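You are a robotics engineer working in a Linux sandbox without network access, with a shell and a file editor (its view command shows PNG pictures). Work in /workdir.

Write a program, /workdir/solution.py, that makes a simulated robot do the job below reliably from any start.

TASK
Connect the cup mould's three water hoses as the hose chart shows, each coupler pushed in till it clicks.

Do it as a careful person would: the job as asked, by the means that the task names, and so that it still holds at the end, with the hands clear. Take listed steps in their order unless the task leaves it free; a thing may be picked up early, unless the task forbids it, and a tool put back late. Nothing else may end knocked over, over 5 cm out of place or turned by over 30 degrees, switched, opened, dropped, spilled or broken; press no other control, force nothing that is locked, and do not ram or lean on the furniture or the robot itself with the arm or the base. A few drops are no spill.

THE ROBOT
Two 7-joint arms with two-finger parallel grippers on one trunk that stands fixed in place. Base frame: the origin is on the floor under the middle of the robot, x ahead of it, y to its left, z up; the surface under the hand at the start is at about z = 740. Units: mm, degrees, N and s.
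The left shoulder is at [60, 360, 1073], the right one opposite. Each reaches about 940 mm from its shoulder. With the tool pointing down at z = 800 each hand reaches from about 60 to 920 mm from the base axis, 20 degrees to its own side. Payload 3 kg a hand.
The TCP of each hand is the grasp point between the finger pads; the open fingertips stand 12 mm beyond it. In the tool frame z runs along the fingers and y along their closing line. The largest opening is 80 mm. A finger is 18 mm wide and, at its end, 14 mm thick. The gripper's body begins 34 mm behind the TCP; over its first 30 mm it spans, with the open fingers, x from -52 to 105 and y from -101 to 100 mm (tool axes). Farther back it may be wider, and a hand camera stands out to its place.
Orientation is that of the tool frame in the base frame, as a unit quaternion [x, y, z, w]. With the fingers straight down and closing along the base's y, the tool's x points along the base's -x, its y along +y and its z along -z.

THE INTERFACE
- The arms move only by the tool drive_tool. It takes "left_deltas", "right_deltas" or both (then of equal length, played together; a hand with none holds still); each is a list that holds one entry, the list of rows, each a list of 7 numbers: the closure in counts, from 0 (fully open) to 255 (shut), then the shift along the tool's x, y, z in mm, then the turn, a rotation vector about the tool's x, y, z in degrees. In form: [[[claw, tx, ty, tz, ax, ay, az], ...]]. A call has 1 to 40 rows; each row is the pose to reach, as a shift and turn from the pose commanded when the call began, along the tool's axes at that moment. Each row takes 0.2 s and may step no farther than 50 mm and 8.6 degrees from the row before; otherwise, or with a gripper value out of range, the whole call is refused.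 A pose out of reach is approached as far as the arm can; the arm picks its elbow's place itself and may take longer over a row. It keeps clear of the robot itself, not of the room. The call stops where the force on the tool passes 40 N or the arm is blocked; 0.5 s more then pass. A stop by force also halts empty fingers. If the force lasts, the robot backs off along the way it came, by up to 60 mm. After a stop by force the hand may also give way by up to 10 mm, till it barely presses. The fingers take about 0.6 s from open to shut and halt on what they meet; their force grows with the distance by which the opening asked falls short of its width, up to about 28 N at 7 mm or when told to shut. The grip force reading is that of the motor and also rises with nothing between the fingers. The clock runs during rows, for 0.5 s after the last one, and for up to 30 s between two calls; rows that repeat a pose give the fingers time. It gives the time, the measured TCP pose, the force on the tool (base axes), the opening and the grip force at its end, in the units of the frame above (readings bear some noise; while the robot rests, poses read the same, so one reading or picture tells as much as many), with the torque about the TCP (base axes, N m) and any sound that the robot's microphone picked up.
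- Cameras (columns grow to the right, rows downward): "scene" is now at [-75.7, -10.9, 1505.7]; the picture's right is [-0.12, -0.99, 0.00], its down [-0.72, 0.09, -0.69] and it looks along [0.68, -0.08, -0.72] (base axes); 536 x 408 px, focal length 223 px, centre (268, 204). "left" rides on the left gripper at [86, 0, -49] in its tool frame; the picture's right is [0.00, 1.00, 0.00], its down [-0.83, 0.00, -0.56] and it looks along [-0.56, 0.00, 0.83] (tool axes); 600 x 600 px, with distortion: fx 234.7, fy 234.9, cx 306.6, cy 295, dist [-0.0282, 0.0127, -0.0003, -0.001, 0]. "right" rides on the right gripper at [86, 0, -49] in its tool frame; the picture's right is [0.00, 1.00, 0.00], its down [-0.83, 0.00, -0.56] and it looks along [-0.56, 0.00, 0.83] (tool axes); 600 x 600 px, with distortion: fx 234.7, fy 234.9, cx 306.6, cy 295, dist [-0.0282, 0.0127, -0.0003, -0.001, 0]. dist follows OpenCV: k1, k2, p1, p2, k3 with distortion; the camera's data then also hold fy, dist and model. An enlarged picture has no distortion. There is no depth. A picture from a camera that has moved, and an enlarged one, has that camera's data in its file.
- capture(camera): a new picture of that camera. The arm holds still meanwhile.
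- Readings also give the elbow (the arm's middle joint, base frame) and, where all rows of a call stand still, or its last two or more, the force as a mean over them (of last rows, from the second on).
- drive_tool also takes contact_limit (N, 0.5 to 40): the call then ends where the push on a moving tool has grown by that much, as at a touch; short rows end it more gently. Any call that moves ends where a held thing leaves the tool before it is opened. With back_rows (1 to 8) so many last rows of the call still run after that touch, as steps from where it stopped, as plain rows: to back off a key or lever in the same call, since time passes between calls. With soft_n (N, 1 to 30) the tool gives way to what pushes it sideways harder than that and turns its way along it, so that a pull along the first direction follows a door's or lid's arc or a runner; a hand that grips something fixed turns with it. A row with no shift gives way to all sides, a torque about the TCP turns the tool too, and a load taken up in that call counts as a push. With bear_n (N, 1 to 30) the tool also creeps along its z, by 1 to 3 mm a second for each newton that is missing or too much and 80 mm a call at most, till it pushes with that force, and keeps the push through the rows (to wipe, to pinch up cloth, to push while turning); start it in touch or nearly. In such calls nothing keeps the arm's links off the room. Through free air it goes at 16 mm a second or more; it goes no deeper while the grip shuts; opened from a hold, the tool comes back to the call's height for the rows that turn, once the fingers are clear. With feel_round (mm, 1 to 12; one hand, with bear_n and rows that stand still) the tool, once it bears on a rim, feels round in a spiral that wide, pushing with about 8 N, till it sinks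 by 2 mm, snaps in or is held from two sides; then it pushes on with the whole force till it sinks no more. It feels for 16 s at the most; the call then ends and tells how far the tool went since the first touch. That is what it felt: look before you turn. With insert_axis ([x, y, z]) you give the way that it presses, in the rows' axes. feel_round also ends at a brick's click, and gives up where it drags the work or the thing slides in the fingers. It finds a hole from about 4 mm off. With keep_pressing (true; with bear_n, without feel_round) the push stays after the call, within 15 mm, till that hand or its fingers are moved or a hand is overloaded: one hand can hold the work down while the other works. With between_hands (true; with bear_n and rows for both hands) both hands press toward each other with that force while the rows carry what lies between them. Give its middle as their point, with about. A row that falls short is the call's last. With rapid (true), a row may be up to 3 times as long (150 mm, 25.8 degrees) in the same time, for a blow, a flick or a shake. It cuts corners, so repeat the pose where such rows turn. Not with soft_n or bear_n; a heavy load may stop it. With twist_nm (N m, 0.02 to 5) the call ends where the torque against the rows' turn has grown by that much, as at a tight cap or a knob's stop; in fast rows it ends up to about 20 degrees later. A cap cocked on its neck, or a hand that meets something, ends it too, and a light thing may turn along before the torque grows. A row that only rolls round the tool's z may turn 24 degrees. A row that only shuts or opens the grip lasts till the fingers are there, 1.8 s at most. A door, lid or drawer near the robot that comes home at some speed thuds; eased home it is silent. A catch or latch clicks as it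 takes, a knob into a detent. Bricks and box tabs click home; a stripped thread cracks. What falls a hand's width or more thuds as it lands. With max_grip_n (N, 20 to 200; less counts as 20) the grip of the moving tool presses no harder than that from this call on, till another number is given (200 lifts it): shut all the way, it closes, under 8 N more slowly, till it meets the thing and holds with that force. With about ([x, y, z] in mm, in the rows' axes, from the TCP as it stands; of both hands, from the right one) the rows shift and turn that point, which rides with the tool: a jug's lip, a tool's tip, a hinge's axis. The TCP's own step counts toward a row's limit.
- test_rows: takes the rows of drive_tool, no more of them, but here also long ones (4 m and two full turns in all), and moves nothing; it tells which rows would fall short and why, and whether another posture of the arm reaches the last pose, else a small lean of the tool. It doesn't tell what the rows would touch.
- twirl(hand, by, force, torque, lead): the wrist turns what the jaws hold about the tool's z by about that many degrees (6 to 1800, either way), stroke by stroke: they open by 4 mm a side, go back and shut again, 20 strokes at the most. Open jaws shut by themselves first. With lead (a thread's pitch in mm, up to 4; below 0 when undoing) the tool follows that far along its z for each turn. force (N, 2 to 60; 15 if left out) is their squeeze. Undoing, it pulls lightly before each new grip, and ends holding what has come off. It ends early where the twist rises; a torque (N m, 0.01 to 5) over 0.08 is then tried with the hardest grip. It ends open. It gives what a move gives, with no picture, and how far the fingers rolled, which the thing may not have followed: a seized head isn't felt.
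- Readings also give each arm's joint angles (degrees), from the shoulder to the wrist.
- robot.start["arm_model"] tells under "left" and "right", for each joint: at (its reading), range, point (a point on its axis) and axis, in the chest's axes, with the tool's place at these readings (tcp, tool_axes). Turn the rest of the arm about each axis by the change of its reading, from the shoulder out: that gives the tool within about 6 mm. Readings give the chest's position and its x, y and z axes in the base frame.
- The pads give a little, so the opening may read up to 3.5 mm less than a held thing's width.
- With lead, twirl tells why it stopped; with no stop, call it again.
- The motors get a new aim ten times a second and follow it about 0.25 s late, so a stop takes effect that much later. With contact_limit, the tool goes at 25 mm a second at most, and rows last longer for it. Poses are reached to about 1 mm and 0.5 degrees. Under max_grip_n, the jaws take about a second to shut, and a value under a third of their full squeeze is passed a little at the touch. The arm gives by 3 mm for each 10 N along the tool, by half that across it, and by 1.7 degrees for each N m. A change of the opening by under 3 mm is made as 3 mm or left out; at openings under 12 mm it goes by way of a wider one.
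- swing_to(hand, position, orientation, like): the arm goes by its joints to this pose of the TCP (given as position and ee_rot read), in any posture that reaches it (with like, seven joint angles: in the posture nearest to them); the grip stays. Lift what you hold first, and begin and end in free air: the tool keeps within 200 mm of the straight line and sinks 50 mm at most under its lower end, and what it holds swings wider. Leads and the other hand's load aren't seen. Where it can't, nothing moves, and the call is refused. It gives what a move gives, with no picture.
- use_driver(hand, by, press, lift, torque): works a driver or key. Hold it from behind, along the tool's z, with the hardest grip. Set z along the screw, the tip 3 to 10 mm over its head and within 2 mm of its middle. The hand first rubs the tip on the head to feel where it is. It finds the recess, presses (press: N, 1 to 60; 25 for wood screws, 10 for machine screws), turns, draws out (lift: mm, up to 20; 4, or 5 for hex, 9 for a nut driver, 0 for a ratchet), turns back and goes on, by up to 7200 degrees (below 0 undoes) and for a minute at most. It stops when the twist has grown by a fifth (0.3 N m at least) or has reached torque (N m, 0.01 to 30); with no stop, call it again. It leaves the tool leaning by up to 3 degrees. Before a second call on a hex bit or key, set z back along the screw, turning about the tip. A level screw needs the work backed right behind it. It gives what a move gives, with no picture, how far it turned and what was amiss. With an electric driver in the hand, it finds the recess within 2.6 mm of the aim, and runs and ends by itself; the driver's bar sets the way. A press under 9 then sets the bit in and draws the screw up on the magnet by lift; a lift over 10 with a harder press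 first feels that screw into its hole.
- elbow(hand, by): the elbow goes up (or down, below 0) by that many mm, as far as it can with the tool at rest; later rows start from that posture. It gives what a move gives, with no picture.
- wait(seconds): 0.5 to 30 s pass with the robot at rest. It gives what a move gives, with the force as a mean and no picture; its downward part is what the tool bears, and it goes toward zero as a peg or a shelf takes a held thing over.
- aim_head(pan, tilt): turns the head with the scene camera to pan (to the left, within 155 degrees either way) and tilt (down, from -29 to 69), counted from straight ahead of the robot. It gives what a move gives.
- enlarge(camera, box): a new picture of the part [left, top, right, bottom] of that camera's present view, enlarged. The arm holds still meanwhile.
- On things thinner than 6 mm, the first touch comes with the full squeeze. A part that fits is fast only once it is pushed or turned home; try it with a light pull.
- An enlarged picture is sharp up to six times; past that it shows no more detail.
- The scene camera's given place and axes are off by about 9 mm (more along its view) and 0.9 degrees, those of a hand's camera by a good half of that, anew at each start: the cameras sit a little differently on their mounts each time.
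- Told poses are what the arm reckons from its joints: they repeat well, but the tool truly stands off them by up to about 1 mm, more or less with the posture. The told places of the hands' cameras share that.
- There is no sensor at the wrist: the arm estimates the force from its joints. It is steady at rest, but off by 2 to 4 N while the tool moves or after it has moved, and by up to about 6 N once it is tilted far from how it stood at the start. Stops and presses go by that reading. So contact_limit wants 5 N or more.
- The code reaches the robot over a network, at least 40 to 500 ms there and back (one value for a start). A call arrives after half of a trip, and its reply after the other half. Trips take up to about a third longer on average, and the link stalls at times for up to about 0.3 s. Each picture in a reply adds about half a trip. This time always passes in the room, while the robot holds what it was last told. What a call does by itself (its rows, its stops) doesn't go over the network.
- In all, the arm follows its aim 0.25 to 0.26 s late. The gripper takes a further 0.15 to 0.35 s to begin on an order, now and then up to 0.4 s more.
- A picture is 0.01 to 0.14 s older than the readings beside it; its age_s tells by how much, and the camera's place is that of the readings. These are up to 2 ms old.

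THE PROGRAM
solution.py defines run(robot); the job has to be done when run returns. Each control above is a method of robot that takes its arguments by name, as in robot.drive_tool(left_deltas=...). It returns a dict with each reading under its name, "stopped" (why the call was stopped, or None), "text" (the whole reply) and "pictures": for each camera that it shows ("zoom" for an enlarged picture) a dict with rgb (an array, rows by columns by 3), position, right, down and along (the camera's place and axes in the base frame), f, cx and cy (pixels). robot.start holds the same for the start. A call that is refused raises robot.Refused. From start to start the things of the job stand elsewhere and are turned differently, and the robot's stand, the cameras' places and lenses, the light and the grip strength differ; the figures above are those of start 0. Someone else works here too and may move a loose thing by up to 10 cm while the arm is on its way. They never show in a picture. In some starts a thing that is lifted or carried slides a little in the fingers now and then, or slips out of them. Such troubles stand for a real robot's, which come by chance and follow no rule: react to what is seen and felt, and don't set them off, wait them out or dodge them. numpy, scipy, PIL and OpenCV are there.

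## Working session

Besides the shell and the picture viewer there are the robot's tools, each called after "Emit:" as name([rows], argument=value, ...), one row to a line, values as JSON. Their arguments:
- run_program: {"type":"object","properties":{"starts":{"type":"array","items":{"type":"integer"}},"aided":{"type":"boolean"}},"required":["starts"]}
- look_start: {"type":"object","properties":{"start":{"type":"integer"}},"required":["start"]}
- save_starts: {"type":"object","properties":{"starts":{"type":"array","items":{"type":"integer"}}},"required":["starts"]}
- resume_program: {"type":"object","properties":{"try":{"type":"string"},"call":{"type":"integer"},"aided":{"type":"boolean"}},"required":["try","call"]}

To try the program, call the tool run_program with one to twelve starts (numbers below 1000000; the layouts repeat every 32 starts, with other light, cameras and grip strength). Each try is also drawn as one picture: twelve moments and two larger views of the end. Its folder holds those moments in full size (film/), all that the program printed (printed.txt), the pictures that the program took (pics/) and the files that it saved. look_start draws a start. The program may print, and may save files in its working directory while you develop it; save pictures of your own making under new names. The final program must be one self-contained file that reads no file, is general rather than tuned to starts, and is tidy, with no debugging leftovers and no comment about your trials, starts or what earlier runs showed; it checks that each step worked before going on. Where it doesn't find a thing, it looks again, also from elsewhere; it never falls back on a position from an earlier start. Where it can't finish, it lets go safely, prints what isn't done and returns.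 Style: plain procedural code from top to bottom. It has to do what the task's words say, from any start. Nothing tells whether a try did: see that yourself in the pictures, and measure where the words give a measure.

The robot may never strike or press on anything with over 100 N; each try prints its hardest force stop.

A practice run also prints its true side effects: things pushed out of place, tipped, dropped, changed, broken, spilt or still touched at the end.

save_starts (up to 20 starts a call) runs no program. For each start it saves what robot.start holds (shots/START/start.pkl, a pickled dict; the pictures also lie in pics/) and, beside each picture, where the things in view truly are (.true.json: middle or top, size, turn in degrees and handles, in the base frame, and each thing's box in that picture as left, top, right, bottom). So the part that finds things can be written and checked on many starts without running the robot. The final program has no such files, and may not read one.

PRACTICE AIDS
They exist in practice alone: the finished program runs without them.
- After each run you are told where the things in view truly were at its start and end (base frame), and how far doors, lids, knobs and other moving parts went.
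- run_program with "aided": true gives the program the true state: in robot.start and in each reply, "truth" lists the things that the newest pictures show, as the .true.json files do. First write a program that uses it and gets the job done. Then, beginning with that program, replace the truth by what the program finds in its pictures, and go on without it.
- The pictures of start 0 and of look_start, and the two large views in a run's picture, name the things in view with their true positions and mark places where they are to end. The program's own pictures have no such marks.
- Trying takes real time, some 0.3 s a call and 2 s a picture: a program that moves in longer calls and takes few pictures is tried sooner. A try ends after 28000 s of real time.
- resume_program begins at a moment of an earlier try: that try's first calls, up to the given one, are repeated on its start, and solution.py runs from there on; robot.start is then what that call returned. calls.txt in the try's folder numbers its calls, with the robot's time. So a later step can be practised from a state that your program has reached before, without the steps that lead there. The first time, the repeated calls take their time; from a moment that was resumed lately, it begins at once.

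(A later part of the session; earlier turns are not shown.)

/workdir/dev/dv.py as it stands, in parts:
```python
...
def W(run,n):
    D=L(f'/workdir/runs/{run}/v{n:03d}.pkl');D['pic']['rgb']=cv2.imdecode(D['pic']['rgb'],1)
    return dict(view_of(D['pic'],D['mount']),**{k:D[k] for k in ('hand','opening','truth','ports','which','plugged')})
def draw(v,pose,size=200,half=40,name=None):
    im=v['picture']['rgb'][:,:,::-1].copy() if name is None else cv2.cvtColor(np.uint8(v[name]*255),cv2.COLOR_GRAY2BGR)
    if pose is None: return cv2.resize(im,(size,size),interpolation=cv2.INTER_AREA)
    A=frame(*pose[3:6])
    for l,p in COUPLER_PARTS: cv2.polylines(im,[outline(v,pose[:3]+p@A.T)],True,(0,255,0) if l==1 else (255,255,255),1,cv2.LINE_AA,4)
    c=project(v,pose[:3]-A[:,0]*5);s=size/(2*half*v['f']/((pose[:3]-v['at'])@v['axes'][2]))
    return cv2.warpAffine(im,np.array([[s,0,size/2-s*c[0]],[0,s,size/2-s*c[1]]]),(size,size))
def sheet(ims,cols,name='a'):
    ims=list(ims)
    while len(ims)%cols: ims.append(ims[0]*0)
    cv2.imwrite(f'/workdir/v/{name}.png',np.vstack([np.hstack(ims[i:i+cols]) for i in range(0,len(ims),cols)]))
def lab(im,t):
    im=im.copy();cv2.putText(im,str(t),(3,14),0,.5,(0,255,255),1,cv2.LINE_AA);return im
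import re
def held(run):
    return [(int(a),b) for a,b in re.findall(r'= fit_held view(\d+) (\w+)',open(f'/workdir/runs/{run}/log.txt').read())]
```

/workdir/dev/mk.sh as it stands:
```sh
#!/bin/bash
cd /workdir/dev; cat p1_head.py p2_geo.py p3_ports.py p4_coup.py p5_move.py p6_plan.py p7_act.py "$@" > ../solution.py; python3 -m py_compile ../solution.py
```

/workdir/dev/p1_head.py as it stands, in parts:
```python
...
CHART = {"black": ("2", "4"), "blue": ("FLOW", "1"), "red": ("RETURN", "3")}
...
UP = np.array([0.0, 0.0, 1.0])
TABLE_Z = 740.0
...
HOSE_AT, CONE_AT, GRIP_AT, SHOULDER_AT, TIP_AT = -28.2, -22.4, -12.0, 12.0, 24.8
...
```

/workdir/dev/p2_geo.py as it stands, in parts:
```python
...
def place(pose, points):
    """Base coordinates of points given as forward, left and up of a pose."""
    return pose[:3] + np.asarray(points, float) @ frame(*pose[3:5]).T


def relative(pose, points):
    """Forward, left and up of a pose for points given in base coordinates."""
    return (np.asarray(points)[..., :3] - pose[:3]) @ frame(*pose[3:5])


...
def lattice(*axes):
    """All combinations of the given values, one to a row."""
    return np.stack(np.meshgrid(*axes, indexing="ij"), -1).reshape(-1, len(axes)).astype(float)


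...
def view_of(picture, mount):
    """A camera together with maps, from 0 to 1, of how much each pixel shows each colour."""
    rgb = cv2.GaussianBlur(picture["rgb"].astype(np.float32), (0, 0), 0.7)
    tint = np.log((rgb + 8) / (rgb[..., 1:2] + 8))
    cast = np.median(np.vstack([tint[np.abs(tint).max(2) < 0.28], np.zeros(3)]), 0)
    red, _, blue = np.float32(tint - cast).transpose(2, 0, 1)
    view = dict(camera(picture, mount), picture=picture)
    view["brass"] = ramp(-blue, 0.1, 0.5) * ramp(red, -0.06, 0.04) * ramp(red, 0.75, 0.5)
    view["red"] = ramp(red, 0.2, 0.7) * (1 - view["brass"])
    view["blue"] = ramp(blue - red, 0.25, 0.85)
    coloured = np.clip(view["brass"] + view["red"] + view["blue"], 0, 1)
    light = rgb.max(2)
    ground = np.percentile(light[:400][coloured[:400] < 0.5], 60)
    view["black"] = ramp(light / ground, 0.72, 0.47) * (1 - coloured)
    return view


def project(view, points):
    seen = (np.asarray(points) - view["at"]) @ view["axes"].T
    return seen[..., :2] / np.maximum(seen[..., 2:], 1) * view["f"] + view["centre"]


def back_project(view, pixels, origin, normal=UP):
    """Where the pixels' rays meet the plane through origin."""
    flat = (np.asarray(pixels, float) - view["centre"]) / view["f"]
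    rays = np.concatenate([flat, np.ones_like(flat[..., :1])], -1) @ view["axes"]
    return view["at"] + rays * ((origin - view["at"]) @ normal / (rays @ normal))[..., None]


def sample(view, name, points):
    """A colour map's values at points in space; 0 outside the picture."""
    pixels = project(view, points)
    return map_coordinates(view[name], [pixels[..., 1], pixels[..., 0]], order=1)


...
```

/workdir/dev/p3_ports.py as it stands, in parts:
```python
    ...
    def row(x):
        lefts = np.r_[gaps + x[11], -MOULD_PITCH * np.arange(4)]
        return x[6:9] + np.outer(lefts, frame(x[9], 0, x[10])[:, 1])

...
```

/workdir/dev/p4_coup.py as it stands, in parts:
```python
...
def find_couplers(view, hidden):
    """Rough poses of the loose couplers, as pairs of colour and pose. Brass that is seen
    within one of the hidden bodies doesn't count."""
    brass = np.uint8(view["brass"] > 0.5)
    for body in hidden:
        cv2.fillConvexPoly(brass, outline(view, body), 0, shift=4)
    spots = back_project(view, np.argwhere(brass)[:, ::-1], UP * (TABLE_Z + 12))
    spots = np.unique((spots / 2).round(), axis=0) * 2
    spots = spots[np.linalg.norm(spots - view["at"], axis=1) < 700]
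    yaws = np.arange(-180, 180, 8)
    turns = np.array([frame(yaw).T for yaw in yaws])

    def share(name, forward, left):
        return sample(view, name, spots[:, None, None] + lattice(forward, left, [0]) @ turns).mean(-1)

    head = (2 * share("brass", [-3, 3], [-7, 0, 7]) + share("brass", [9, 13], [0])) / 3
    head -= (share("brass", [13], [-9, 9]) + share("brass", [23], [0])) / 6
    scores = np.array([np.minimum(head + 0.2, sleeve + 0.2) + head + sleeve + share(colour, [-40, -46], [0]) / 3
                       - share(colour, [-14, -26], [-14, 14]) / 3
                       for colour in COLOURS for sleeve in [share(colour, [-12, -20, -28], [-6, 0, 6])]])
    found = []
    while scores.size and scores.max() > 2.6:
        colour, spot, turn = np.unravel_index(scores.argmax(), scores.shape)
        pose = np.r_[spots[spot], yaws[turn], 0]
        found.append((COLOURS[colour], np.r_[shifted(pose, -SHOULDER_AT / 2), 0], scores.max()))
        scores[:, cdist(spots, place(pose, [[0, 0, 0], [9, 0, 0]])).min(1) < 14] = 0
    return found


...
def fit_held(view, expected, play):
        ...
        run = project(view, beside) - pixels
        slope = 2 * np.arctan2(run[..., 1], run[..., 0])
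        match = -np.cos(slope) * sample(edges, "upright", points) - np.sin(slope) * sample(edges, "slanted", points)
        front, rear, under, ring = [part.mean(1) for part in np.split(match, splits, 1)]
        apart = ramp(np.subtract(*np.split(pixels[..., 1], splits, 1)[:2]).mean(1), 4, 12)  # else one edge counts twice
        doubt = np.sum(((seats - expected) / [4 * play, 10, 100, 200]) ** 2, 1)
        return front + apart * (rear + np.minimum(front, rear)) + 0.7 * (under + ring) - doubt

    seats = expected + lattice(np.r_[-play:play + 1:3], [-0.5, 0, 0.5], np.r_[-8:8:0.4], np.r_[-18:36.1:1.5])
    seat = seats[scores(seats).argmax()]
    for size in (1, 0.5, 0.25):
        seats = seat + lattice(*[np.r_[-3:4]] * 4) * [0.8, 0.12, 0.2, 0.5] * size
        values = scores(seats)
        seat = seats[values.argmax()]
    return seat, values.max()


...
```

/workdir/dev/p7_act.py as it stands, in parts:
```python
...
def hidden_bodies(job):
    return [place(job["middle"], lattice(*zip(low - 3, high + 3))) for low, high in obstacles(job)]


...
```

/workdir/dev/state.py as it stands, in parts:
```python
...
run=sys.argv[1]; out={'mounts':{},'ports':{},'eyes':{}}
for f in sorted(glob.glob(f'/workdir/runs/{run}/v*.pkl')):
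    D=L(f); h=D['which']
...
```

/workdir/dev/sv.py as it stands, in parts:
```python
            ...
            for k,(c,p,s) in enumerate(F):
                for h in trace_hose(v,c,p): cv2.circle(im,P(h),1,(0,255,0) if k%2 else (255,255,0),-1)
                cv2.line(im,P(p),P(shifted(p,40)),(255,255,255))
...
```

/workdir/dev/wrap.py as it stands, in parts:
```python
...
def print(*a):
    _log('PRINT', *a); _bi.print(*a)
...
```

Emit:
run_program(starts=[0,5,6,7,8,9,13,14,15,16,17,18], aided=true)

```text
start 0: the program ran to its end; ended at 53 s after 36 calls; force stops 0; side effects: none; picture: runs/013_start0/film.png
truly, at the start (base frame, mm): blue hose middle [484.0, 64.0, 746.0]; blue coupler middle [604.0, 106.0, 749.0], turned -7.0 degrees; blue coupler middle [589.0, -9.0, 750.0], turned 176.0 degrees; black hose middle [595.0, 18.0, 745.0]; black coupler middle [710.0, 69.0, 749.0], turned -2.0 degrees; black coupler middle [706.0, -41.0, 749.0], turned -1.0 degrees; red hose middle [544.0, -162.0, 745.0]; red coupler middle [697.0, -145.0, 749.0], turned -22.0 degrees; red coupler middle [619.0, -296.0, 749.0], turned -41.0 degrees; steel dowel middle [640.0, -605.0, 768.0], turned -90.0 degrees; steel dowel middle [696.0, -605.0, 768.0], turned -90.0 degrees; finger pad middle [558.0, -616.0, 755.0], turned -90.0 degrees; dowel block middle [668.0, -605.0, 751.0], turned -90.0 degrees
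truly, at the end (base frame, mm): blue hose middle [484.0, 64.0, 746.0]; blue coupler middle [604.0, 106.0, 749.0], turned -7.0 degrees; blue coupler middle [589.0, -9.0, 750.0], turned 176.0 degrees; black hose middle [595.0, 18.0, 745.0]; black coupler middle [710.0, 69.0, 749.0], turned -2.0 degrees; black coupler middle [706.0, -41.0, 749.0], turned -1.0 degrees; red hose middle [544.0, -162.0, 745.0]; red coupler middle [697.0, -145.0, 749.0], turned -22.0 degrees; red coupler middle [619.0, -296.0, 749.0], turned -41.0 degrees; riser block middle [598.0, 770.0, 762.0], turned -90.0 degrees; riser block middle [598.0, 845.0, 762.0], turned -90.0 degrees; locating ring middle [753.0, 817.0, 745.0], turned -90.0 degrees

start 5: the program ran to its end; ended at 66 s after 46 calls; force stops 0; side effects: none; picture: runs/013_start5/film.png
truly, at the start (base frame, mm): blue hose middle [537.0, 167.0, 745.0]; blue coupler middle [663.0, 159.0, 749.0], turned -29.0 degrees; blue coupler middle [609.0, 63.0, 749.0], turned -31.0 degrees; black hose middle [482.0, -107.0, 745.0]; black coupler middle [587.0, -39.0, 749.0], turned 7.0 degrees; black coupler middle [601.0, -148.0, 749.0], turned 8.0 degrees; red hose middle [568.0, -459.0, 745.0]; red coupler middle [630.0, -318.0, 749.0], turned 38.0 degrees; red coupler middle [722.0, -461.0, 749.0], turned 19.0 degrees
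truly, at the end (base frame, mm): blue hose middle [537.0, 167.0, 745.0]; blue coupler middle [663.0, 159.0, 749.0], turned -29.0 degrees; blue coupler middle [609.0, 63.0, 749.0], turned -31.0 degrees; black hose middle [482.0, -107.0, 745.0]; black coupler middle [587.0, -39.0, 749.0], turned 7.0 degrees; black coupler middle [601.0, -148.0, 749.0], turned 8.0 degrees; red hose middle [568.0, -459.0, 745.0]; red coupler middle [630.0, -318.0, 749.0], turned 38.0 degrees; red coupler middle [722.0, -461.0, 749.0], turned 19.0 degrees; riser block middle [548.0, 670.0, 762.0], turned -90.0 degrees; locating ring middle [703.0, 717.0, 745.0], turned -90.0 degrees

start 6: the program ran to its end; ended at 45 s after 36 calls; force stops 0; side effects: none; picture: runs/013_start6/film.png
truly, at the start (base frame, mm): blue hose middle [504.0, 221.0, 745.0]; blue coupler middle [603.0, 299.0, 749.0], turned 13.0 degrees; blue coupler middle [626.0, 191.0, 749.0], turned 10.0 degrees; black hose middle [523.0, -70.0, 747.0]; black coupler middle [627.0, -5.0, 749.0], turned -9.0 degrees; black coupler middle [643.0, -103.0, 749.0], turned -30.0 degrees; red hose middle [535.0, -157.0, 745.0]; red coupler middle [656.0, -62.0, 749.0], turned 7.0 degrees; red coupler middle [670.0, -231.0, 749.0], turned -8.0 degrees
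truly, at the end (base frame, mm): blue hose middle [504.0, 221.0, 745.0]; blue coupler middle [603.0, 299.0, 749.0], turned 13.0 degrees; blue coupler middle [626.0, 191.0, 749.0], turned 10.0 degrees; black hose middle [523.0, -70.0, 747.0]; black coupler middle [627.0, -5.0, 749.0], turned -9.0 degrees; black coupler middle [643.0, -103.0, 749.0], turned -30.0 degrees; red hose middle [535.0, -157.0, 745.0]; red coupler middle [656.0, -62.0, 749.0], turned 7.0 degrees; red coupler middle [670.0, -231.0, 749.0], turned -8.0 degrees; riser block middle [548.0, 820.0, 762.0], turned -90.0 degrees

start 7: the program ran to its end; ended at 47 s after 36 calls; force stops 0; side effects: none; picture: runs/013_start7/film.png
truly, at the start (base frame, mm): blue hose middle [594.0, 209.0, 745.0]; blue coupler middle [718.0, 227.0, 749.0], turned -17.0 degrees; blue coupler middle [685.0, 122.0, 749.0], turned -19.0 degrees; black hose middle [605.0, -24.0, 745.0]; black coupler middle [730.0, -17.0, 749.0], turned -23.0 degrees; black coupler middle [688.0, -119.0, 749.0], turned -21.0 degrees; red hose middle [589.0, -333.0, 745.0]; red coupler middle [682.0, -210.0, 749.0], turned 24.0 degrees; red coupler middle [738.0, -371.0, 749.0], turned 5.0 degrees
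truly, at the end (base frame, mm): blue hose middle [594.0, 209.0, 745.0]; blue coupler middle [718.0, 227.0, 749.0], turned -17.0 degrees; blue coupler middle [685.0, 122.0, 749.0], turned -19.0 degrees; black hose middle [605.0, -24.0, 745.0]; black coupler middle [730.0, -17.0, 749.0], turned -23.0 degrees; black coupler middle [688.0, -119.0, 749.0], turned -21.0 degrees; red hose middle [589.0, -333.0, 745.0]; red coupler middle [682.0, -210.0, 749.0], turned 24.0 degrees; red coupler middle [738.0, -371.0, 749.0], turned 5.0 degrees; riser block middle [598.0, 720.0, 762.0], turned -90.0 degrees; riser block middle [598.0, 795.0, 762.0], turned -90.0 degrees; locating ring middle [753.0, 767.0, 745.0], turned -90.0 degrees; bush block middle [758.0, 850.0, 754.0], turned -90.0 degrees

start 8: the program ran to its end; ended at 44 s after 36 calls; force stops 0; side effects: none; picture: runs/013_start8/film.png
truly, at the start (base frame, mm): blue hose middle [547.0, 145.0, 745.0]; blue coupler middle [652.0, 213.0, 749.0], turned 7.0 degrees; blue coupler middle [666.0, 104.0, 749.0], turned 5.0 degrees; black hose middle [554.0, 91.0, 747.0]; black coupler middle [661.0, 157.0, 749.0], turned 24.0 degrees; black coupler middle [671.0, 55.0, 749.0], turned 24.0 degrees; red hose middle [524.0, -69.0, 745.0]; red coupler middle [662.0, -1.0, 749.0], turned -3.0 degrees; red coupler middle [640.0, -170.0, 749.0], turned -9.0 degrees; steel dowel middle [646.0, -505.0, 768.0], turned -90.0 degrees; steel dowel middle [590.0, -505.0, 768.0], turned -90.0 degrees; dowel block middle [618.0, -505.0, 751.0], turned -90.0 degrees; finger pad middle [508.0, -516.0, 755.0], turned -90.0 degrees
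truly, at the end (base frame, mm): blue hose middle [547.0, 145.0, 745.0]; blue coupler middle [652.0, 213.0, 749.0], turned 7.0 degrees; blue coupler middle [666.0, 104.0, 749.0], turned 5.0 degrees; black hose middle [554.0, 91.0, 747.0]; black coupler middle [661.0, 157.0, 749.0], turned 24.0 degrees; black coupler middle [671.0, 55.0, 749.0], turned 24.0 degrees; red hose middle [524.0, -69.0, 745.0]; red coupler middle [662.0, -1.0, 749.0], turned -3.0 degrees; red coupler middle [640.0, -170.0, 749.0], turned -9.0 degrees; riser block middle [548.0, 870.0, 762.0], turned -90.0 degrees

start 9: the program ran to its end; ended at 58 s after 36 calls; force stops 0; side effects: none; picture: runs/013_start9/film.png
truly, at the start (base frame, mm): blue hose middle [555.0, 293.0, 745.0]; blue coupler middle [680.0, 278.0, 749.0], turned -32.0 degrees; blue coupler middle [620.0, 185.0, 749.0], turned -35.0 degrees; black hose middle [550.0, 40.0, 745.0]; black coupler middle [661.0, 99.0, 749.0], turned 2.0 degrees; black coupler middle [665.0, -11.0, 749.0], turned 3.0 degrees; red hose middle [547.0, -180.0, 745.0]; red coupler middle [664.0, -80.0, 749.0], turned 12.0 degrees; red coupler middle [684.0, -249.0, 749.0], turned -7.0 degrees
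truly, at the end (base frame, mm): blue hose middle [555.0, 293.0, 745.0]; blue coupler middle [680.0, 278.0, 749.0], turned -32.0 degrees; blue coupler middle [620.0, 185.0, 749.0], turned -35.0 degrees; black hose middle [550.0, 40.0, 745.0]; black coupler middle [661.0, 99.0, 749.0], turned 2.0 degrees; black coupler middle [665.0, -11.0, 749.0], turned 3.0 degrees; red hose middle [547.0, -180.0, 745.0]; red coupler middle [664.0, -80.0, 749.0], turned 12.0 degrees; red coupler middle [684.0, -249.0, 749.0], turned -7.0 degrees; riser block middle [548.0, 770.0, 762.0], turned -90.0 degrees; locating ring middle [703.0, 817.0, 745.0], turned -90.0 degrees; riser block middle [548.0, 845.0, 762.0], turned -90.0 degrees

start 13: the program ran to its end; ended at 61 s after 46 calls; force stops 0; side effects: none; picture: runs/013_start13/film.png
truly, at the start (base frame, mm): blue hose middle [509.0, 144.0, 745.0]; blue coupler middle [634.0, 155.0, 749.0], turned -17.0 degrees; blue coupler middle [595.0, 52.0, 749.0], turned -28.0 degrees; black hose middle [581.0, -37.0, 745.0]; black coupler middle [686.0, 27.0, 749.0], turned 6.0 degrees; black coupler middle [697.0, -57.0, 749.0], turned 20.0 degrees; red hose middle [566.0, -199.0, 745.0]; red coupler middle [709.0, -152.0, 749.0], turned -18.0 degrees; red coupler middle [670.0, -314.0, 749.0], turned -26.0 degrees; steel dowel middle [640.0, -655.0, 768.0], turned -90.0 degrees
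truly, at the end (base frame, mm): blue hose middle [509.0, 144.0, 745.0]; blue coupler middle [634.0, 155.0, 749.0], turned -17.0 degrees; blue coupler middle [595.0, 52.0, 749.0], turned -28.0 degrees; black hose middle [581.0, -37.0, 745.0]; black coupler middle [686.0, 27.0, 749.0], turned 6.0 degrees; black coupler middle [697.0, -57.0, 749.0], turned 20.0 degrees; red hose middle [566.0, -199.0, 745.0]; red coupler middle [709.0, -152.0, 749.0], turned -18.0 degrees; red coupler middle [670.0, -314.0, 749.0], turned -26.0 degrees; riser block middle [598.0, 720.0, 762.0], turned -90.0 degrees; riser block middle [598.0, 795.0, 762.0], turned -90.0 degrees; locating ring middle [753.0, 767.0, 745.0], turned -90.0 degrees; bush block middle [758.0, 850.0, 754.0], turned -90.0 degrees

start 14: the program ran to its end; ended at 46 s after 36 calls; force stops 0; side effects: none; picture: runs/013_start14/film.png
truly, at the start (base frame, mm): blue hose middle [535.0, 245.0, 745.0]; blue coupler middle [651.0, 294.0, 749.0], turned -2.0 degrees; blue coupler middle [645.0, 184.0, 749.0], turned -5.0 degrees; black hose middle [444.0, -86.0, 745.0]; black coupler middle [535.0, 0.0, 749.0], turned 17.0 degrees; black coupler middle [568.0, -104.0, 749.0], turned 13.0 degrees; red hose middle [529.0, -211.0, 745.0]; red coupler middle [648.0, -113.0, 749.0], turned 8.0 degrees; red coupler middle [666.0, -282.0, 749.0], turned -5.0 degrees; hose chart middle [938.0, 35.0, 873.0], turned -88.0 degrees; steel dowel middle [590.0, -555.0, 768.0], turned -90.0 degrees; steel dowel middle [646.0, -555.0, 768.0], turned -90.0 degrees; dowel block middle [618.0, -555.0, 751.0], turned -90.0 degrees; finger pad middle [508.0, -566.0, 755.0], turned -90.0 degrees
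truly, at the end (base frame, mm): blue hose middle [535.0, 245.0, 745.0]; blue coupler middle [651.0, 294.0, 749.0], turned -2.0 degrees; blue coupler middle [645.0, 184.0, 749.0], turned -5.0 degrees; black hose middle [444.0, -86.0, 745.0]; black coupler middle [535.0, 0.0, 749.0], turned 17.0 degrees; black coupler middle [568.0, -104.0, 749.0], turned 13.0 degrees; red hose middle [529.0, -211.0, 745.0]; red coupler middle [648.0, -113.0, 749.0], turned 8.0 degrees; red coupler middle [666.0, -282.0, 749.0], turned -5.0 degrees; riser block middle [548.0, 820.0, 762.0], turned -90.0 degrees

start 15: the program ran to its end; ended at 53 s after 36 calls; force stops 0; side effects: none; picture: runs/013_start15/film.png
truly, at the start (base frame, mm): blue hose middle [450.0, 88.0, 745.0]; blue coupler middle [540.0, 175.0, 749.0], turned 19.0 degrees; blue coupler middle [574.0, 71.0, 749.0], turned 16.0 degrees; black hose middle [518.0, -184.0, 745.0]; black coupler middle [630.0, -128.0, 749.0], turned 0.0 degrees; black coupler middle [632.0, -238.0, 749.0], turned 2.0 degrees; red hose middle [490.0, -245.0, 747.0]; red coupler middle [629.0, -177.0, 749.0], turned 56.0 degrees; red coupler middle [606.0, -346.0, 749.0], turned 31.0 degrees
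truly, at the end (base frame, mm): blue hose middle [450.0, 88.0, 745.0]; blue coupler middle [540.0, 175.0, 749.0], turned 19.0 degrees; blue coupler middle [574.0, 71.0, 749.0], turned 16.0 degrees; black hose middle [518.0, -184.0, 745.0]; black coupler middle [630.0, -128.0, 749.0], turned 0.0 degrees; black coupler middle [632.0, -238.0, 749.0], turned 2.0 degrees; red hose middle [490.0, -245.0, 747.0]; red coupler middle [629.0, -177.0, 749.0], turned 56.0 degrees; red coupler middle [606.0, -346.0, 749.0], turned 31.0 degrees; riser block middle [548.0, 720.0, 762.0], turned -90.0 degrees; locating ring middle [703.0, 767.0, 745.0], turned -90.0 degrees; riser block middle [548.0, 795.0, 762.0], turned -90.0 degrees; bush block middle [708.0, 850.0, 754.0], turned -90.0 degrees

start 16: the program ran to its end; ended at 47 s after 36 calls; force stops 0; side effects: none; picture: runs/013_start16/film.png
truly, at the start (base frame, mm): blue hose middle [501.0, 199.0, 747.0]; blue coupler middle [634.0, 215.0, 749.0], turned -25.0 degrees; blue coupler middle [566.0, 81.0, 750.0], turned 168.0 degrees; black hose middle [554.0, 78.0, 745.0]; black coupler middle [677.0, 105.0, 749.0], turned -16.0 degrees; black coupler middle [652.0, -2.0, 749.0], turned -11.0 degrees; red hose middle [521.0, -197.0, 745.0]; red coupler middle [640.0, -101.0, 749.0], turned 10.0 degrees; red coupler middle [656.0, -270.0, 749.0], turned -9.0 degrees; hose chart middle [942.0, -27.0, 873.0], turned -90.0 degrees; steel dowel middle [646.0, -605.0, 768.0], turned -90.0 degrees; steel dowel middle [590.0, -605.0, 768.0], turned -90.0 degrees; dowel block middle [618.0, -605.0, 751.0], turned -90.0 degrees
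truly, at the end (base frame, mm): blue hose middle [501.0, 199.0, 747.0]; blue coupler middle [634.0, 215.0, 749.0], turned -25.0 degrees; blue coupler middle [566.0, 81.0, 750.0], turned 168.0 degrees; black hose middle [554.0, 78.0, 745.0]; black coupler middle [677.0, 105.0, 749.0], turned -16.0 degrees; black coupler middle [652.0, -2.0, 749.0], turned -11.0 degrees; red hose middle [521.0, -197.0, 745.0]; red coupler middle [640.0, -101.0, 749.0], turned 10.0 degrees; red coupler middle [656.0, -270.0, 749.0], turned -9.0 degrees; riser block middle [548.0, 770.0, 762.0], turned -90.0 degrees; locating ring middle [703.0, 817.0, 745.0], turned -90.0 degrees; riser block middle [548.0, 845.0, 762.0], turned -90.0 degrees

start 17: the program ran to its end; ended at 44 s after 36 calls; force stops 0; side effects: none; picture: runs/013_start17/film.png
truly, at the start (base frame, mm): blue hose middle [482.0, 78.0, 745.0]; blue coupler middle [575.0, 156.0, 749.0], turned 12.0 degrees; blue coupler middle [609.0, 56.0, 749.0], turned -15.0 degrees; black hose middle [497.0, 106.0, 754.0]; black coupler middle [630.0, 101.0, 751.0], turned 125.0 degrees; black coupler middle [544.0, -20.0, 750.0], turned 133.0 degrees; red hose middle [529.0, -241.0, 745.0]; red coupler middle [612.0, -111.0, 749.0], turned 29.0 degrees; red coupler middle [681.0, -267.0, 749.0], turned 10.0 degrees; hose chart middle [936.0, 23.0, 873.0], turned -91.0 degrees
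truly, at the end (base frame, mm): blue hose middle [482.0, 78.0, 745.0]; blue coupler middle [575.0, 156.0, 749.0], turned 12.0 degrees; blue coupler middle [609.0, 56.0, 749.0], turned -15.0 degrees; black hose middle [497.0, 106.0, 754.0]; black coupler middle [630.0, 101.0, 751.0], turned 125.0 degrees; black coupler middle [544.0, -20.0, 750.0], turned 133.0 degrees; red hose middle [529.0, -241.0, 745.0]; red coupler middle [612.0, -111.0, 749.0], turned 29.0 degrees; red coupler middle [681.0, -267.0, 749.0], turned 10.0 degrees; riser block middle [548.0, 820.0, 762.0], turned -90.0 degrees

start 18: the program ran to its end; ended at 56 s after 36 calls; force stops 0; side effects: none; picture: runs/013_start18/film.png
truly, at the start (base frame, mm): blue hose middle [461.0, 148.0, 748.0]; blue coupler middle [579.0, 186.0, 749.0], turned -34.0 degrees; blue coupler middle [569.0, 81.0, 750.0], turned -150.0 degrees; black hose middle [531.0, 57.0, 745.0]; black coupler middle [649.0, 97.0, 749.0], turned -9.0 degrees; black coupler middle [637.0, -13.0, 749.0], turned -7.0 degrees; red hose middle [478.0, -142.0, 745.0]; red coupler middle [607.0, -59.0, 749.0], turned 4.0 degrees; red coupler middle [604.0, -229.0, 749.0], turned -15.0 degrees
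truly, at the end (base frame, mm): blue hose middle [461.0, 148.0, 748.0]; blue coupler middle [579.0, 186.0, 749.0], turned -34.0 degrees; blue coupler middle [569.0, 81.0, 750.0], turned -150.0 degrees; black hose middle [531.0, 57.0, 745.0]; black coupler middle [649.0, 97.0, 749.0], turned -9.0 degrees; black coupler middle [637.0, -13.0, 749.0], turned -7.0 degrees; red hose middle [478.0, -142.0, 745.0]; red coupler middle [607.0, -59.0, 749.0], turned 4.0 degrees; red coupler middle [604.0, -229.0, 749.0], turned -15.0 degrees; riser block middle [548.0, 820.0, 762.0], turned -90.0 degrees
```

```bash
cd /workdir/dev; A=""; for s in 0 5 6 8 13 14 15 16 17 18; do n=$(ls ../runs/013_start$s/v*.pkl | tail -3 | head -1 | sed -E 's/.*v0*([0-9]+).pkl/\1/'); A="$A 013_start$s:$n"; done; echo $A > init.txt; F=1 python3 sv.py $A 012_start1:30 012_start22:30,43,72 012_start12:40,203
```

```text
(no output)
```

View /workdir/v/a.png

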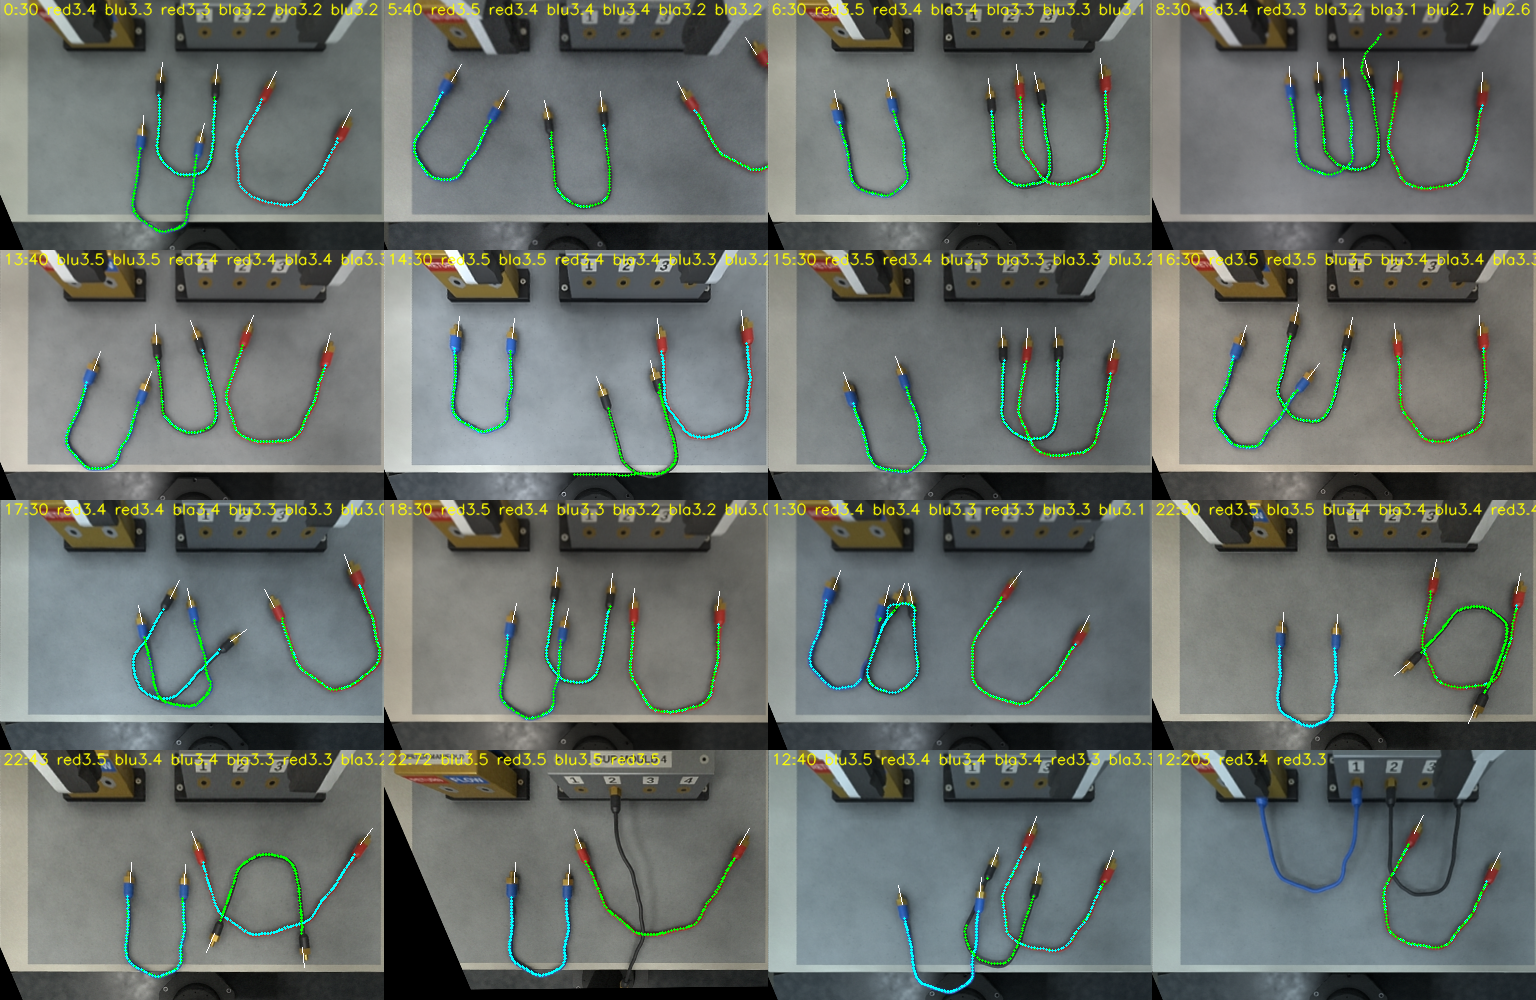

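```bash
cd /workdir/dev && mkdir -p old1 && cp p*.py main.py wrap.py old1/ && python3 - <<'EOF'
import re
def sub(path, name, new):
    s=open(path).read()
    m=re.search(r'^def '+name+r'\(.*?(?=^def |^# ---|\Z)', s, re.S|re.M)
    tail='\n\n\n' if m.end()<len(s) else '\n'
    s=s[:m.start()]+(new.strip('\n')+tail if new else '')+s[m.end():]
    open(path,'w').write(s)
open('ed.py','w').write('''import re
def sub(path, name, new):
    s=open(path).read()
    m=re.search(r'^def '+name+r'\\(.*?(?=^def |^# ---|\\Z)', s, re.S|re.M)
    tail='\\n\\n\\n' if m.end()<len(s) else '\\n'
    s=s[:m.start()]+(new.strip('\\n')+tail if new else '')+s[m.end():]
    open(path,'w').write(s.rstrip('\\n')+'\\n')
def rep(path, a, b):
    s=open(path).read(); assert s.count(a)==1, (s.count(a), a); open(path,'w').write(s.replace(a,b))
''')
EOF
python3 - <<'EOF'
import sys; sys.path.insert(0,'/workdir/dev')
from ed import *
sub('p4_coup.py','trace_hose','''
def trace_hose(view, colour, coupler, height=6.0):
    """Poses along a coupler's hose, 6 mm apart, each heading for the coupler. Where another
    hose covers it, the trace follows that one till its own colour shows again."""
    view = dict(view, cover=sum(view[other] for other in (*CHART, "brass") if other != colour))
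    start = back_project(view, project(view, place(coupler, [HOSE_AT, 0, 0])), UP * (TABLE_Z + height))
    poses, seen = [np.r_[start, coupler[3], 0]], 1
    bends = lattice(range(-30, 31, 3), range(-20, 21, 4))
    while len(poses) < min(seen + 16, 80):
        yaws = np.radians(poses[-1][3] + bends[:, :1] + bends[:, 1:] * np.arange(6))
        ahead = np.stack([np.cos(yaws), np.sin(yaws), 0 * yaws], -1)
        lines = poses[-1][:3] - 6 * ahead.cumsum(1)
        band = np.array([lines + left * np.cross(UP, ahead) for left in (-2, 0, 2, -7.5, 7.5)])
        shown = sample(view, colour, band)
        ridge = shown[:3].mean(0) - 0.9 * shown[3:].max(0)
        scores = (ridge + 0.3 * sample(view, "cover", lines)) @ [0.25, 0.2, 0.15, 0.15, 0.15, 0.1]
        best = np.argmax(scores - np.sum((bends / 70) ** 2, 1))
        if scores[best] < 0.15:
            break
        poses.append(np.r_[lines[best, 0], np.degrees(yaws[best, 0]), 0])
        if ridge[best, :2].min() > 0.3:
            seen = len(poses)
    return np.array(poses[:seen])
''')
rep('p4_coup.py','[-0.5, 0, 0.5], np.r_[-8:8:0.4]','np.r_[-1.5:1.6:0.5], np.r_[-8:8:0.4]')
EOF
F=1 python3 sv.py $(cat init.txt) 012_start1:30 012_start22:30,43,72 012_start12:40,106
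```

```text
(no output)
```

View /workdir/v/a.png

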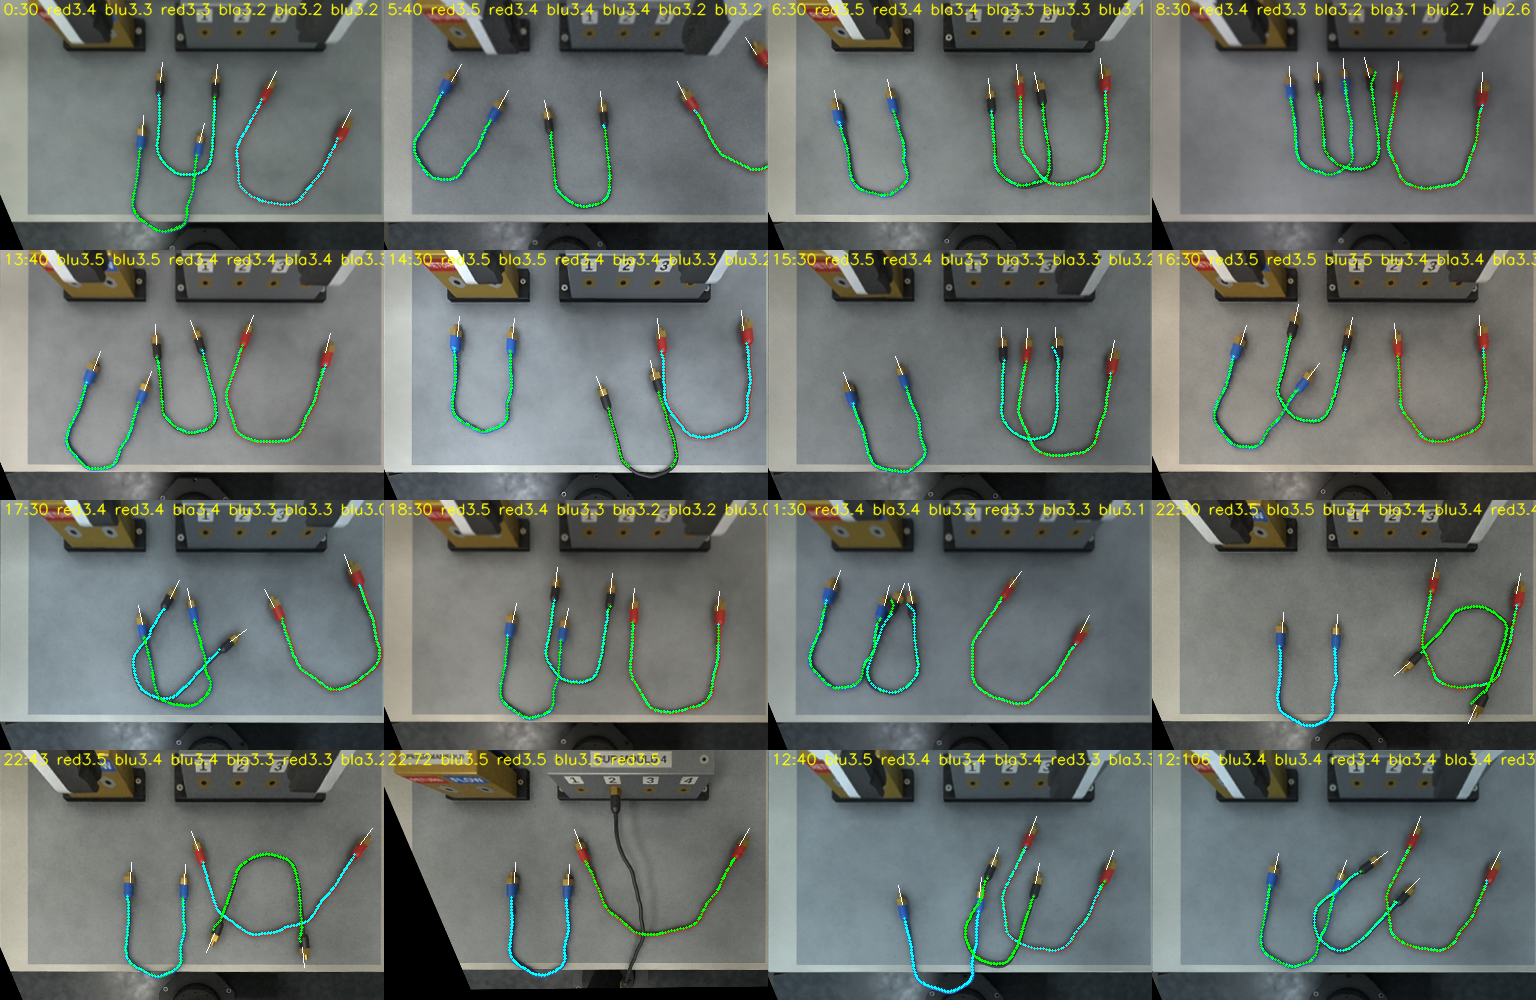

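```bash
cd /workdir/dev && cat > t10.py <<'EOF'
from dv import *
src=open('p4_coup.py').read().replace('scores.max() > 2.6','scores.max() > 1.7'); exec(src)
if len(sys.argv)>1: exec(open('p2_geo.py').read().replace('blue - red, 0.25, 0.85','blue - red, '+sys.argv[1]))
for run in sorted(os.path.basename(r) for r in glob.glob('/workdir/runs/013_*')):
    ns=[int(f[-7:-4]) for f in sorted(glob.glob(f'/workdir/runs/{run}/v*.pkl'))[-3:]]
    o=run[9:]
    for n in ns[::2]:
        v=W(run,n); row=v['ports']; job=dict(row=row,middle=np.mean([row['RETURN'],row['4']],0),plugged=set(v['plugged']))
        F=find_couplers(v,hidden_bodies(job)); o+=' |'
        for c,p,s in F:
            ok=any(t['name']==c+' coupler' and np.linalg.norm(t['centre']-p[:3])<10 for t in v['truth'])
            if ok and s<3.15: o+=f' {c}{s:.1f}'
            if not ok: o+=f' X{c}{s:.1f}{relative(job["middle"],p)[:2].round()}'
    print(o)
EOF
python3 t10.py & python3 t10.py "0.2, 0.65" > /tmp/o2; wait; echo; cat /tmp/o2
```

```text
0 | | black3.1 red3.1 blue3.0 Xred2.0[-153. -290.] Xblack1.8[-77. -38.]
13 | | Xred2.0[-108. -256.]
14 | | blue3.0 blue3.0 Xred2.7[ -69. -328.] black2.0 red1.9 Xred1.9[ -85. -157.] Xblack1.9[-168. -148.]
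15 | | Xblack2.2[-104. -185.] Xred2.1[-122. -290.] Xred2.0[-119. -313.] Xred1.9[-104. -125.] black1.9
16 | | blue3.1 red2.8 Xred2.1[ -77. -260.] red2.1 Xred1.9[-88. -94.]
17 | blue3.0 Xred1.9[ -56. -312.] | black3.1 black3.0 blue3.0 red2.4 Xred2.2[ -58. -306.] Xred2.0[-124. -154.] red2.0
18 | blue3.0 | blue3.0 blue3.0 Xblack3.0[-73. -74.] Xred2.1[-130. -273.] red2.1 Xred1.8[-128. -105.]
5 | red2.0 | Xred3.2[ -14. -358.] blue3.1 red2.6 red2.1 Xred1.9[-107. -209.]
6 | blue3.1 | Xblack3.2[-83. -64.] blue3.1 blue3.0 Xred2.4[ -67. -276.] black2.0 Xblack2.0[ -95. -148.] red1.9
7 | red1.8 | black3.1 red2.4 Xred2.3[ -46. -313.] Xred2.0[ -90. -173.] Xred1.8[-103. -153.]
8 | black3.1 blue2.7 blue2.6 | blue2.7 blue2.6 Xred2.2[ -93. -265.] Xred1.9[ -84. -285.]
9 | Xred3.5[ -37. -253.] Xred3.3[-52. -82.] Xblack3.3[-48. -14.] Xblue1.7[-18. 280.] | Xred3.3[ -33. -255.] Xblue3.2[-86. 180.] Xblack3.2[-46.  96.] Xblack3.2[-46. -14.] Xred2.1[ -40. -245.] Xred2.0[ -33. -267.]

0 | | black3.1 red3.1 blue3.0 Xred2.0[-153. -290.] Xblack1.8[-77. -38.]
13 | | Xred2.0[-108. -256.]
14 | | blue3.0 blue3.0 Xred2.7[ -69. -328.] black2.0 red1.9 Xred1.9[ -85. -157.] Xblack1.9[-168. -148.]
15 | | Xblack2.2[-104. -185.] Xred2.1[-122. -290.] Xred2.0[-119. -313.] Xred1.9[-104. -125.] black1.9
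16 | | blue3.1 red2.8 Xred2.1[ -77. -260.] red2.1 Xred1.9[-88. -94.]
17 | blue3.0 Xred1.9[ -56. -312.] | black3.1 black3.0 blue3.0 red2.4 Xred2.2[ -58. -306.] Xred2.0[-124. -154.] red2.0
18 | blue3.0 | blue3.0 blue3.0 Xblack3.0[-73. -74.] Xred2.1[-130. -273.] red2.1 Xred1.8[-128. -105.]
5 | red2.0 | Xred3.2[ -14. -358.] blue3.1 red2.6 red2.1 Xred1.9[-107. -209.]
6 | blue3.1 | Xblack3.2[-83. -64.] blue3.1 blue3.0 Xred2.4[ -67. -276.] black2.0 Xblack2.0[ -95. -148.] red1.9
7 | red1.8 | black3.1 red2.4 Xred2.3[ -46. -313.] Xred2.0[ -90. -173.] Xred1.8[-103. -153.]
8 | black3.1 blue2.7 blue2.6 | blue2.7 blue2.6 Xred2.2[ -93. -265.] Xred1.9[ -84. -285.]
9 | Xred3.5[ -37. -253.] Xred3.3[-52. -82.] Xblack3.3[-48. -14.] Xblue1.7[-18. 280.] | Xred3.3[ -33. -255.] Xblue3.2[-86. 180.] Xblack3.2[-46.  96.] Xblack3.2[-46. -14.] Xred2.1[ -40. -245.] Xred2.0[ -33. -267.]
```

```bash
cd /workdir/dev && for s in 0 5 6 7 8 9 13 14 15 16 17 18; do echo -n "$s "; grep -h "= calibrate" ../runs/013_start$s/log.txt | sed -E 's/.*-> //; s/FLOW.*,4:/ 4:/' | tr '\n' ' '; echo; done; cat > /tmp/a.py <<'EOF'
from dv import *
ims=[]
v=W('013_start8',30); row=v['ports']; job=dict(row=row,middle=np.mean([row['RETURN'],row['4']],0),plugged=set())
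F=find_couplers(v,hidden_bodies(job))
for c,p,s in F[3:]:
    ims+=[draw(v,p,200,50),draw(v,p,200,50,c),draw(v,p,200,50,'brass')]
for f in sorted(glob.glob('/workdir/runs/013_start9/v*.pkl'))[4:]:
    v=W('013_start9',int(f[-7:-4])); ims.append(lab(draw(v,None),f[-7:-4]))
sheet(ims,6)
EOF
PYTHONPATH=. python3 /tmp/a.py
```

```text
0 ([-2.7,1.8,0.6,0.3,-0.4,-0.2] {RETURN:[777.1,212.8,789.9,0.2,0.], 4:[778.3,-199.5,790.1,0.2,0.]})  ([-2.4,3.1,5.1,0.3,-0.2,0.2] {RETURN:[775.9,214.1,790.1,0.3,0.], 4:[778.4,-197.7,790.5,0.3,0.]})  
5 None  ([3.9,3.7,15.,0.5,0.,-0.4] {RETURN:[728.5,112.,790.4,-0.,0.], 4:[728.2,-299.9,790.5,-0.,0.]})  ([7.2,4.2,-9.8,-0.2,-0.2,-0.] {RETURN:[728.1,111.9,791.1,-0.1,0.], 4:[727.6,-299.8,789.9,-0.1,0.]})  
6 ([3.3,1.5,-12.3,-0.,0.1,-0.2] {RETURN:[729.3,261.3,789.1,-0.2,0.], 4:[727.5,-151.1,788.6,-0.2,0.]})  ([3.7,0.6,1.6,0.4,-0.2,-0.4] {RETURN:[727.7,262.2,790.1,-0.,0.], 4:[727.5,-149.7,789.2,-0.,0.]})  
7 ([-6.3,-3.6,-4.6,-0.4,-0.1,0.1] {RETURN:[779.2,161.8,789.9,-0.2,0.], 4:[778.,-250.7,789.5,-0.2,0.]})  ([-6.7,-1.,10.5,0.4,0.2,-0.1] {RETURN:[777.8,161.6,790.2,-0.,0.], 4:[777.7,-250.2,790.2,-0.,0.]})  
8 ([-4.7,2.5,-12.8,-0.3,0.,0.7] {RETURN:[728.4,312.5,788.5,0.,0.], 4:[728.6,-100.1,789.6,0.,0.]})  ([-2.4,1.9,-0.3,-0.1,0.4,-0.] {RETURN:[728.2,310.7,791.1,0.1,0.], 4:[728.7,-100.8,791.5,0.1,0.]})  
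9 ([0.5,5.5,3.5,0.5,-0.3,0.1] {RETURN:[727.5,212.4,789.9,0.2,0.], 4:[728.9,-199.5,790.2,0.2,0.]})  ([1.1,-6.3,-5.7,0.2,-0.1,0.1] {RETURN:[715.3,210.6,797.5,2.2,0.], 4:[730.9,-199.1,796.1,2.2,0.]})  
13 ([0.3,-4.3,-6.6,0.2,-0.2,0.2] {RETURN:[782.2,164.8,789.2,-0.6,0.], 4:[777.6,-248.9,789.6,-0.6,0.]})  None  ([-0.8,0.6,8.2,-0.2,-0.7,0.2] {RETURN:[778.9,163.,791.7,-0.1,0.], 4:[778.1,-248.9,789.3,-0.1,0.]})  
14 ([-0.3,-5.1,-0.9,0.,0.1,0.4] {RETURN:[725.7,262.5,789.9,0.3,0.], 4:[727.6,-148.8,790.3,0.3,0.]})  ([0.7,-5.2,-3.3,0.4,-0.3,-0.1] {RETURN:[728.,262.1,790.3,-0.1,0.], 4:[727.4,-149.8,789.3,-0.1,0.]})  
15 ([0.4,-2.4,4.8,0.1,-0.4,-0.] {RETURN:[727.1,162.3,790.3,0.1,0.], 4:[727.7,-249.3,790.2,0.1,0.]})  ([-0.5,-1.8,-10.2,-0.2,0.2,0.8] {RETURN:[728.2,162.9,791.5,0.,0.], 4:[728.5,-249.1,790.4,0.,0.]})  
16 ([1.9,1.3,15.8,0.7,0.2,0.2] {RETURN:[729.1,214.2,792.3,0.,0.], 4:[729.3,-197.5,790.8,0.,0.]})  ([-2.2,-2.2,2.2,0.1,-0.2,0.3] {RETURN:[727.4,212.6,791.1,0.2,0.], 4:[728.9,-199.5,790.1,0.2,0.]})  
17 ([2.4,-0.8,-2.2,-0.,0.2,-0.3] {RETURN:[728.7,262.7,790.2,0.1,0.], 4:[729.1,-149.5,790.3,0.1,0.]})  ([3.4,-5.3,2.,0.4,-0.5,-0.7] {RETURN:[728.,261.3,789.6,-0.,0.], 4:[727.8,-150.5,788.9,-0.,0.]})  
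18 ([5.6,-1.8,-4.7,-0.,0.4,-0.5] {RETURN:[728.1,263.2,789.2,0.2,0.], 4:[729.4,-148.9,790.7,0.2,0.]})  ([1.1,-1.8,1.1,-0.2,0.1,0.3] {RETURN:[727.5,261.8,790.5,0.1,0.], 4:[727.9,-149.9,790.,0.1,0.]})  Traceback (most recent call last):
  File "/tmp/a.py", line 1, in <module>
    from dv import *
  File "/workdir/dev/dv.py", line 2, in <module>
    for f in sorted(glob.glob('/workdir/dev/p[0-9]_*.py')): exec(open(f).read())
                                                            ~~~~^^^^^^^^^^^^^^^^
  File "<string>", line 10, in <module>
ModuleNotFoundError: No module named 'cv2'
```

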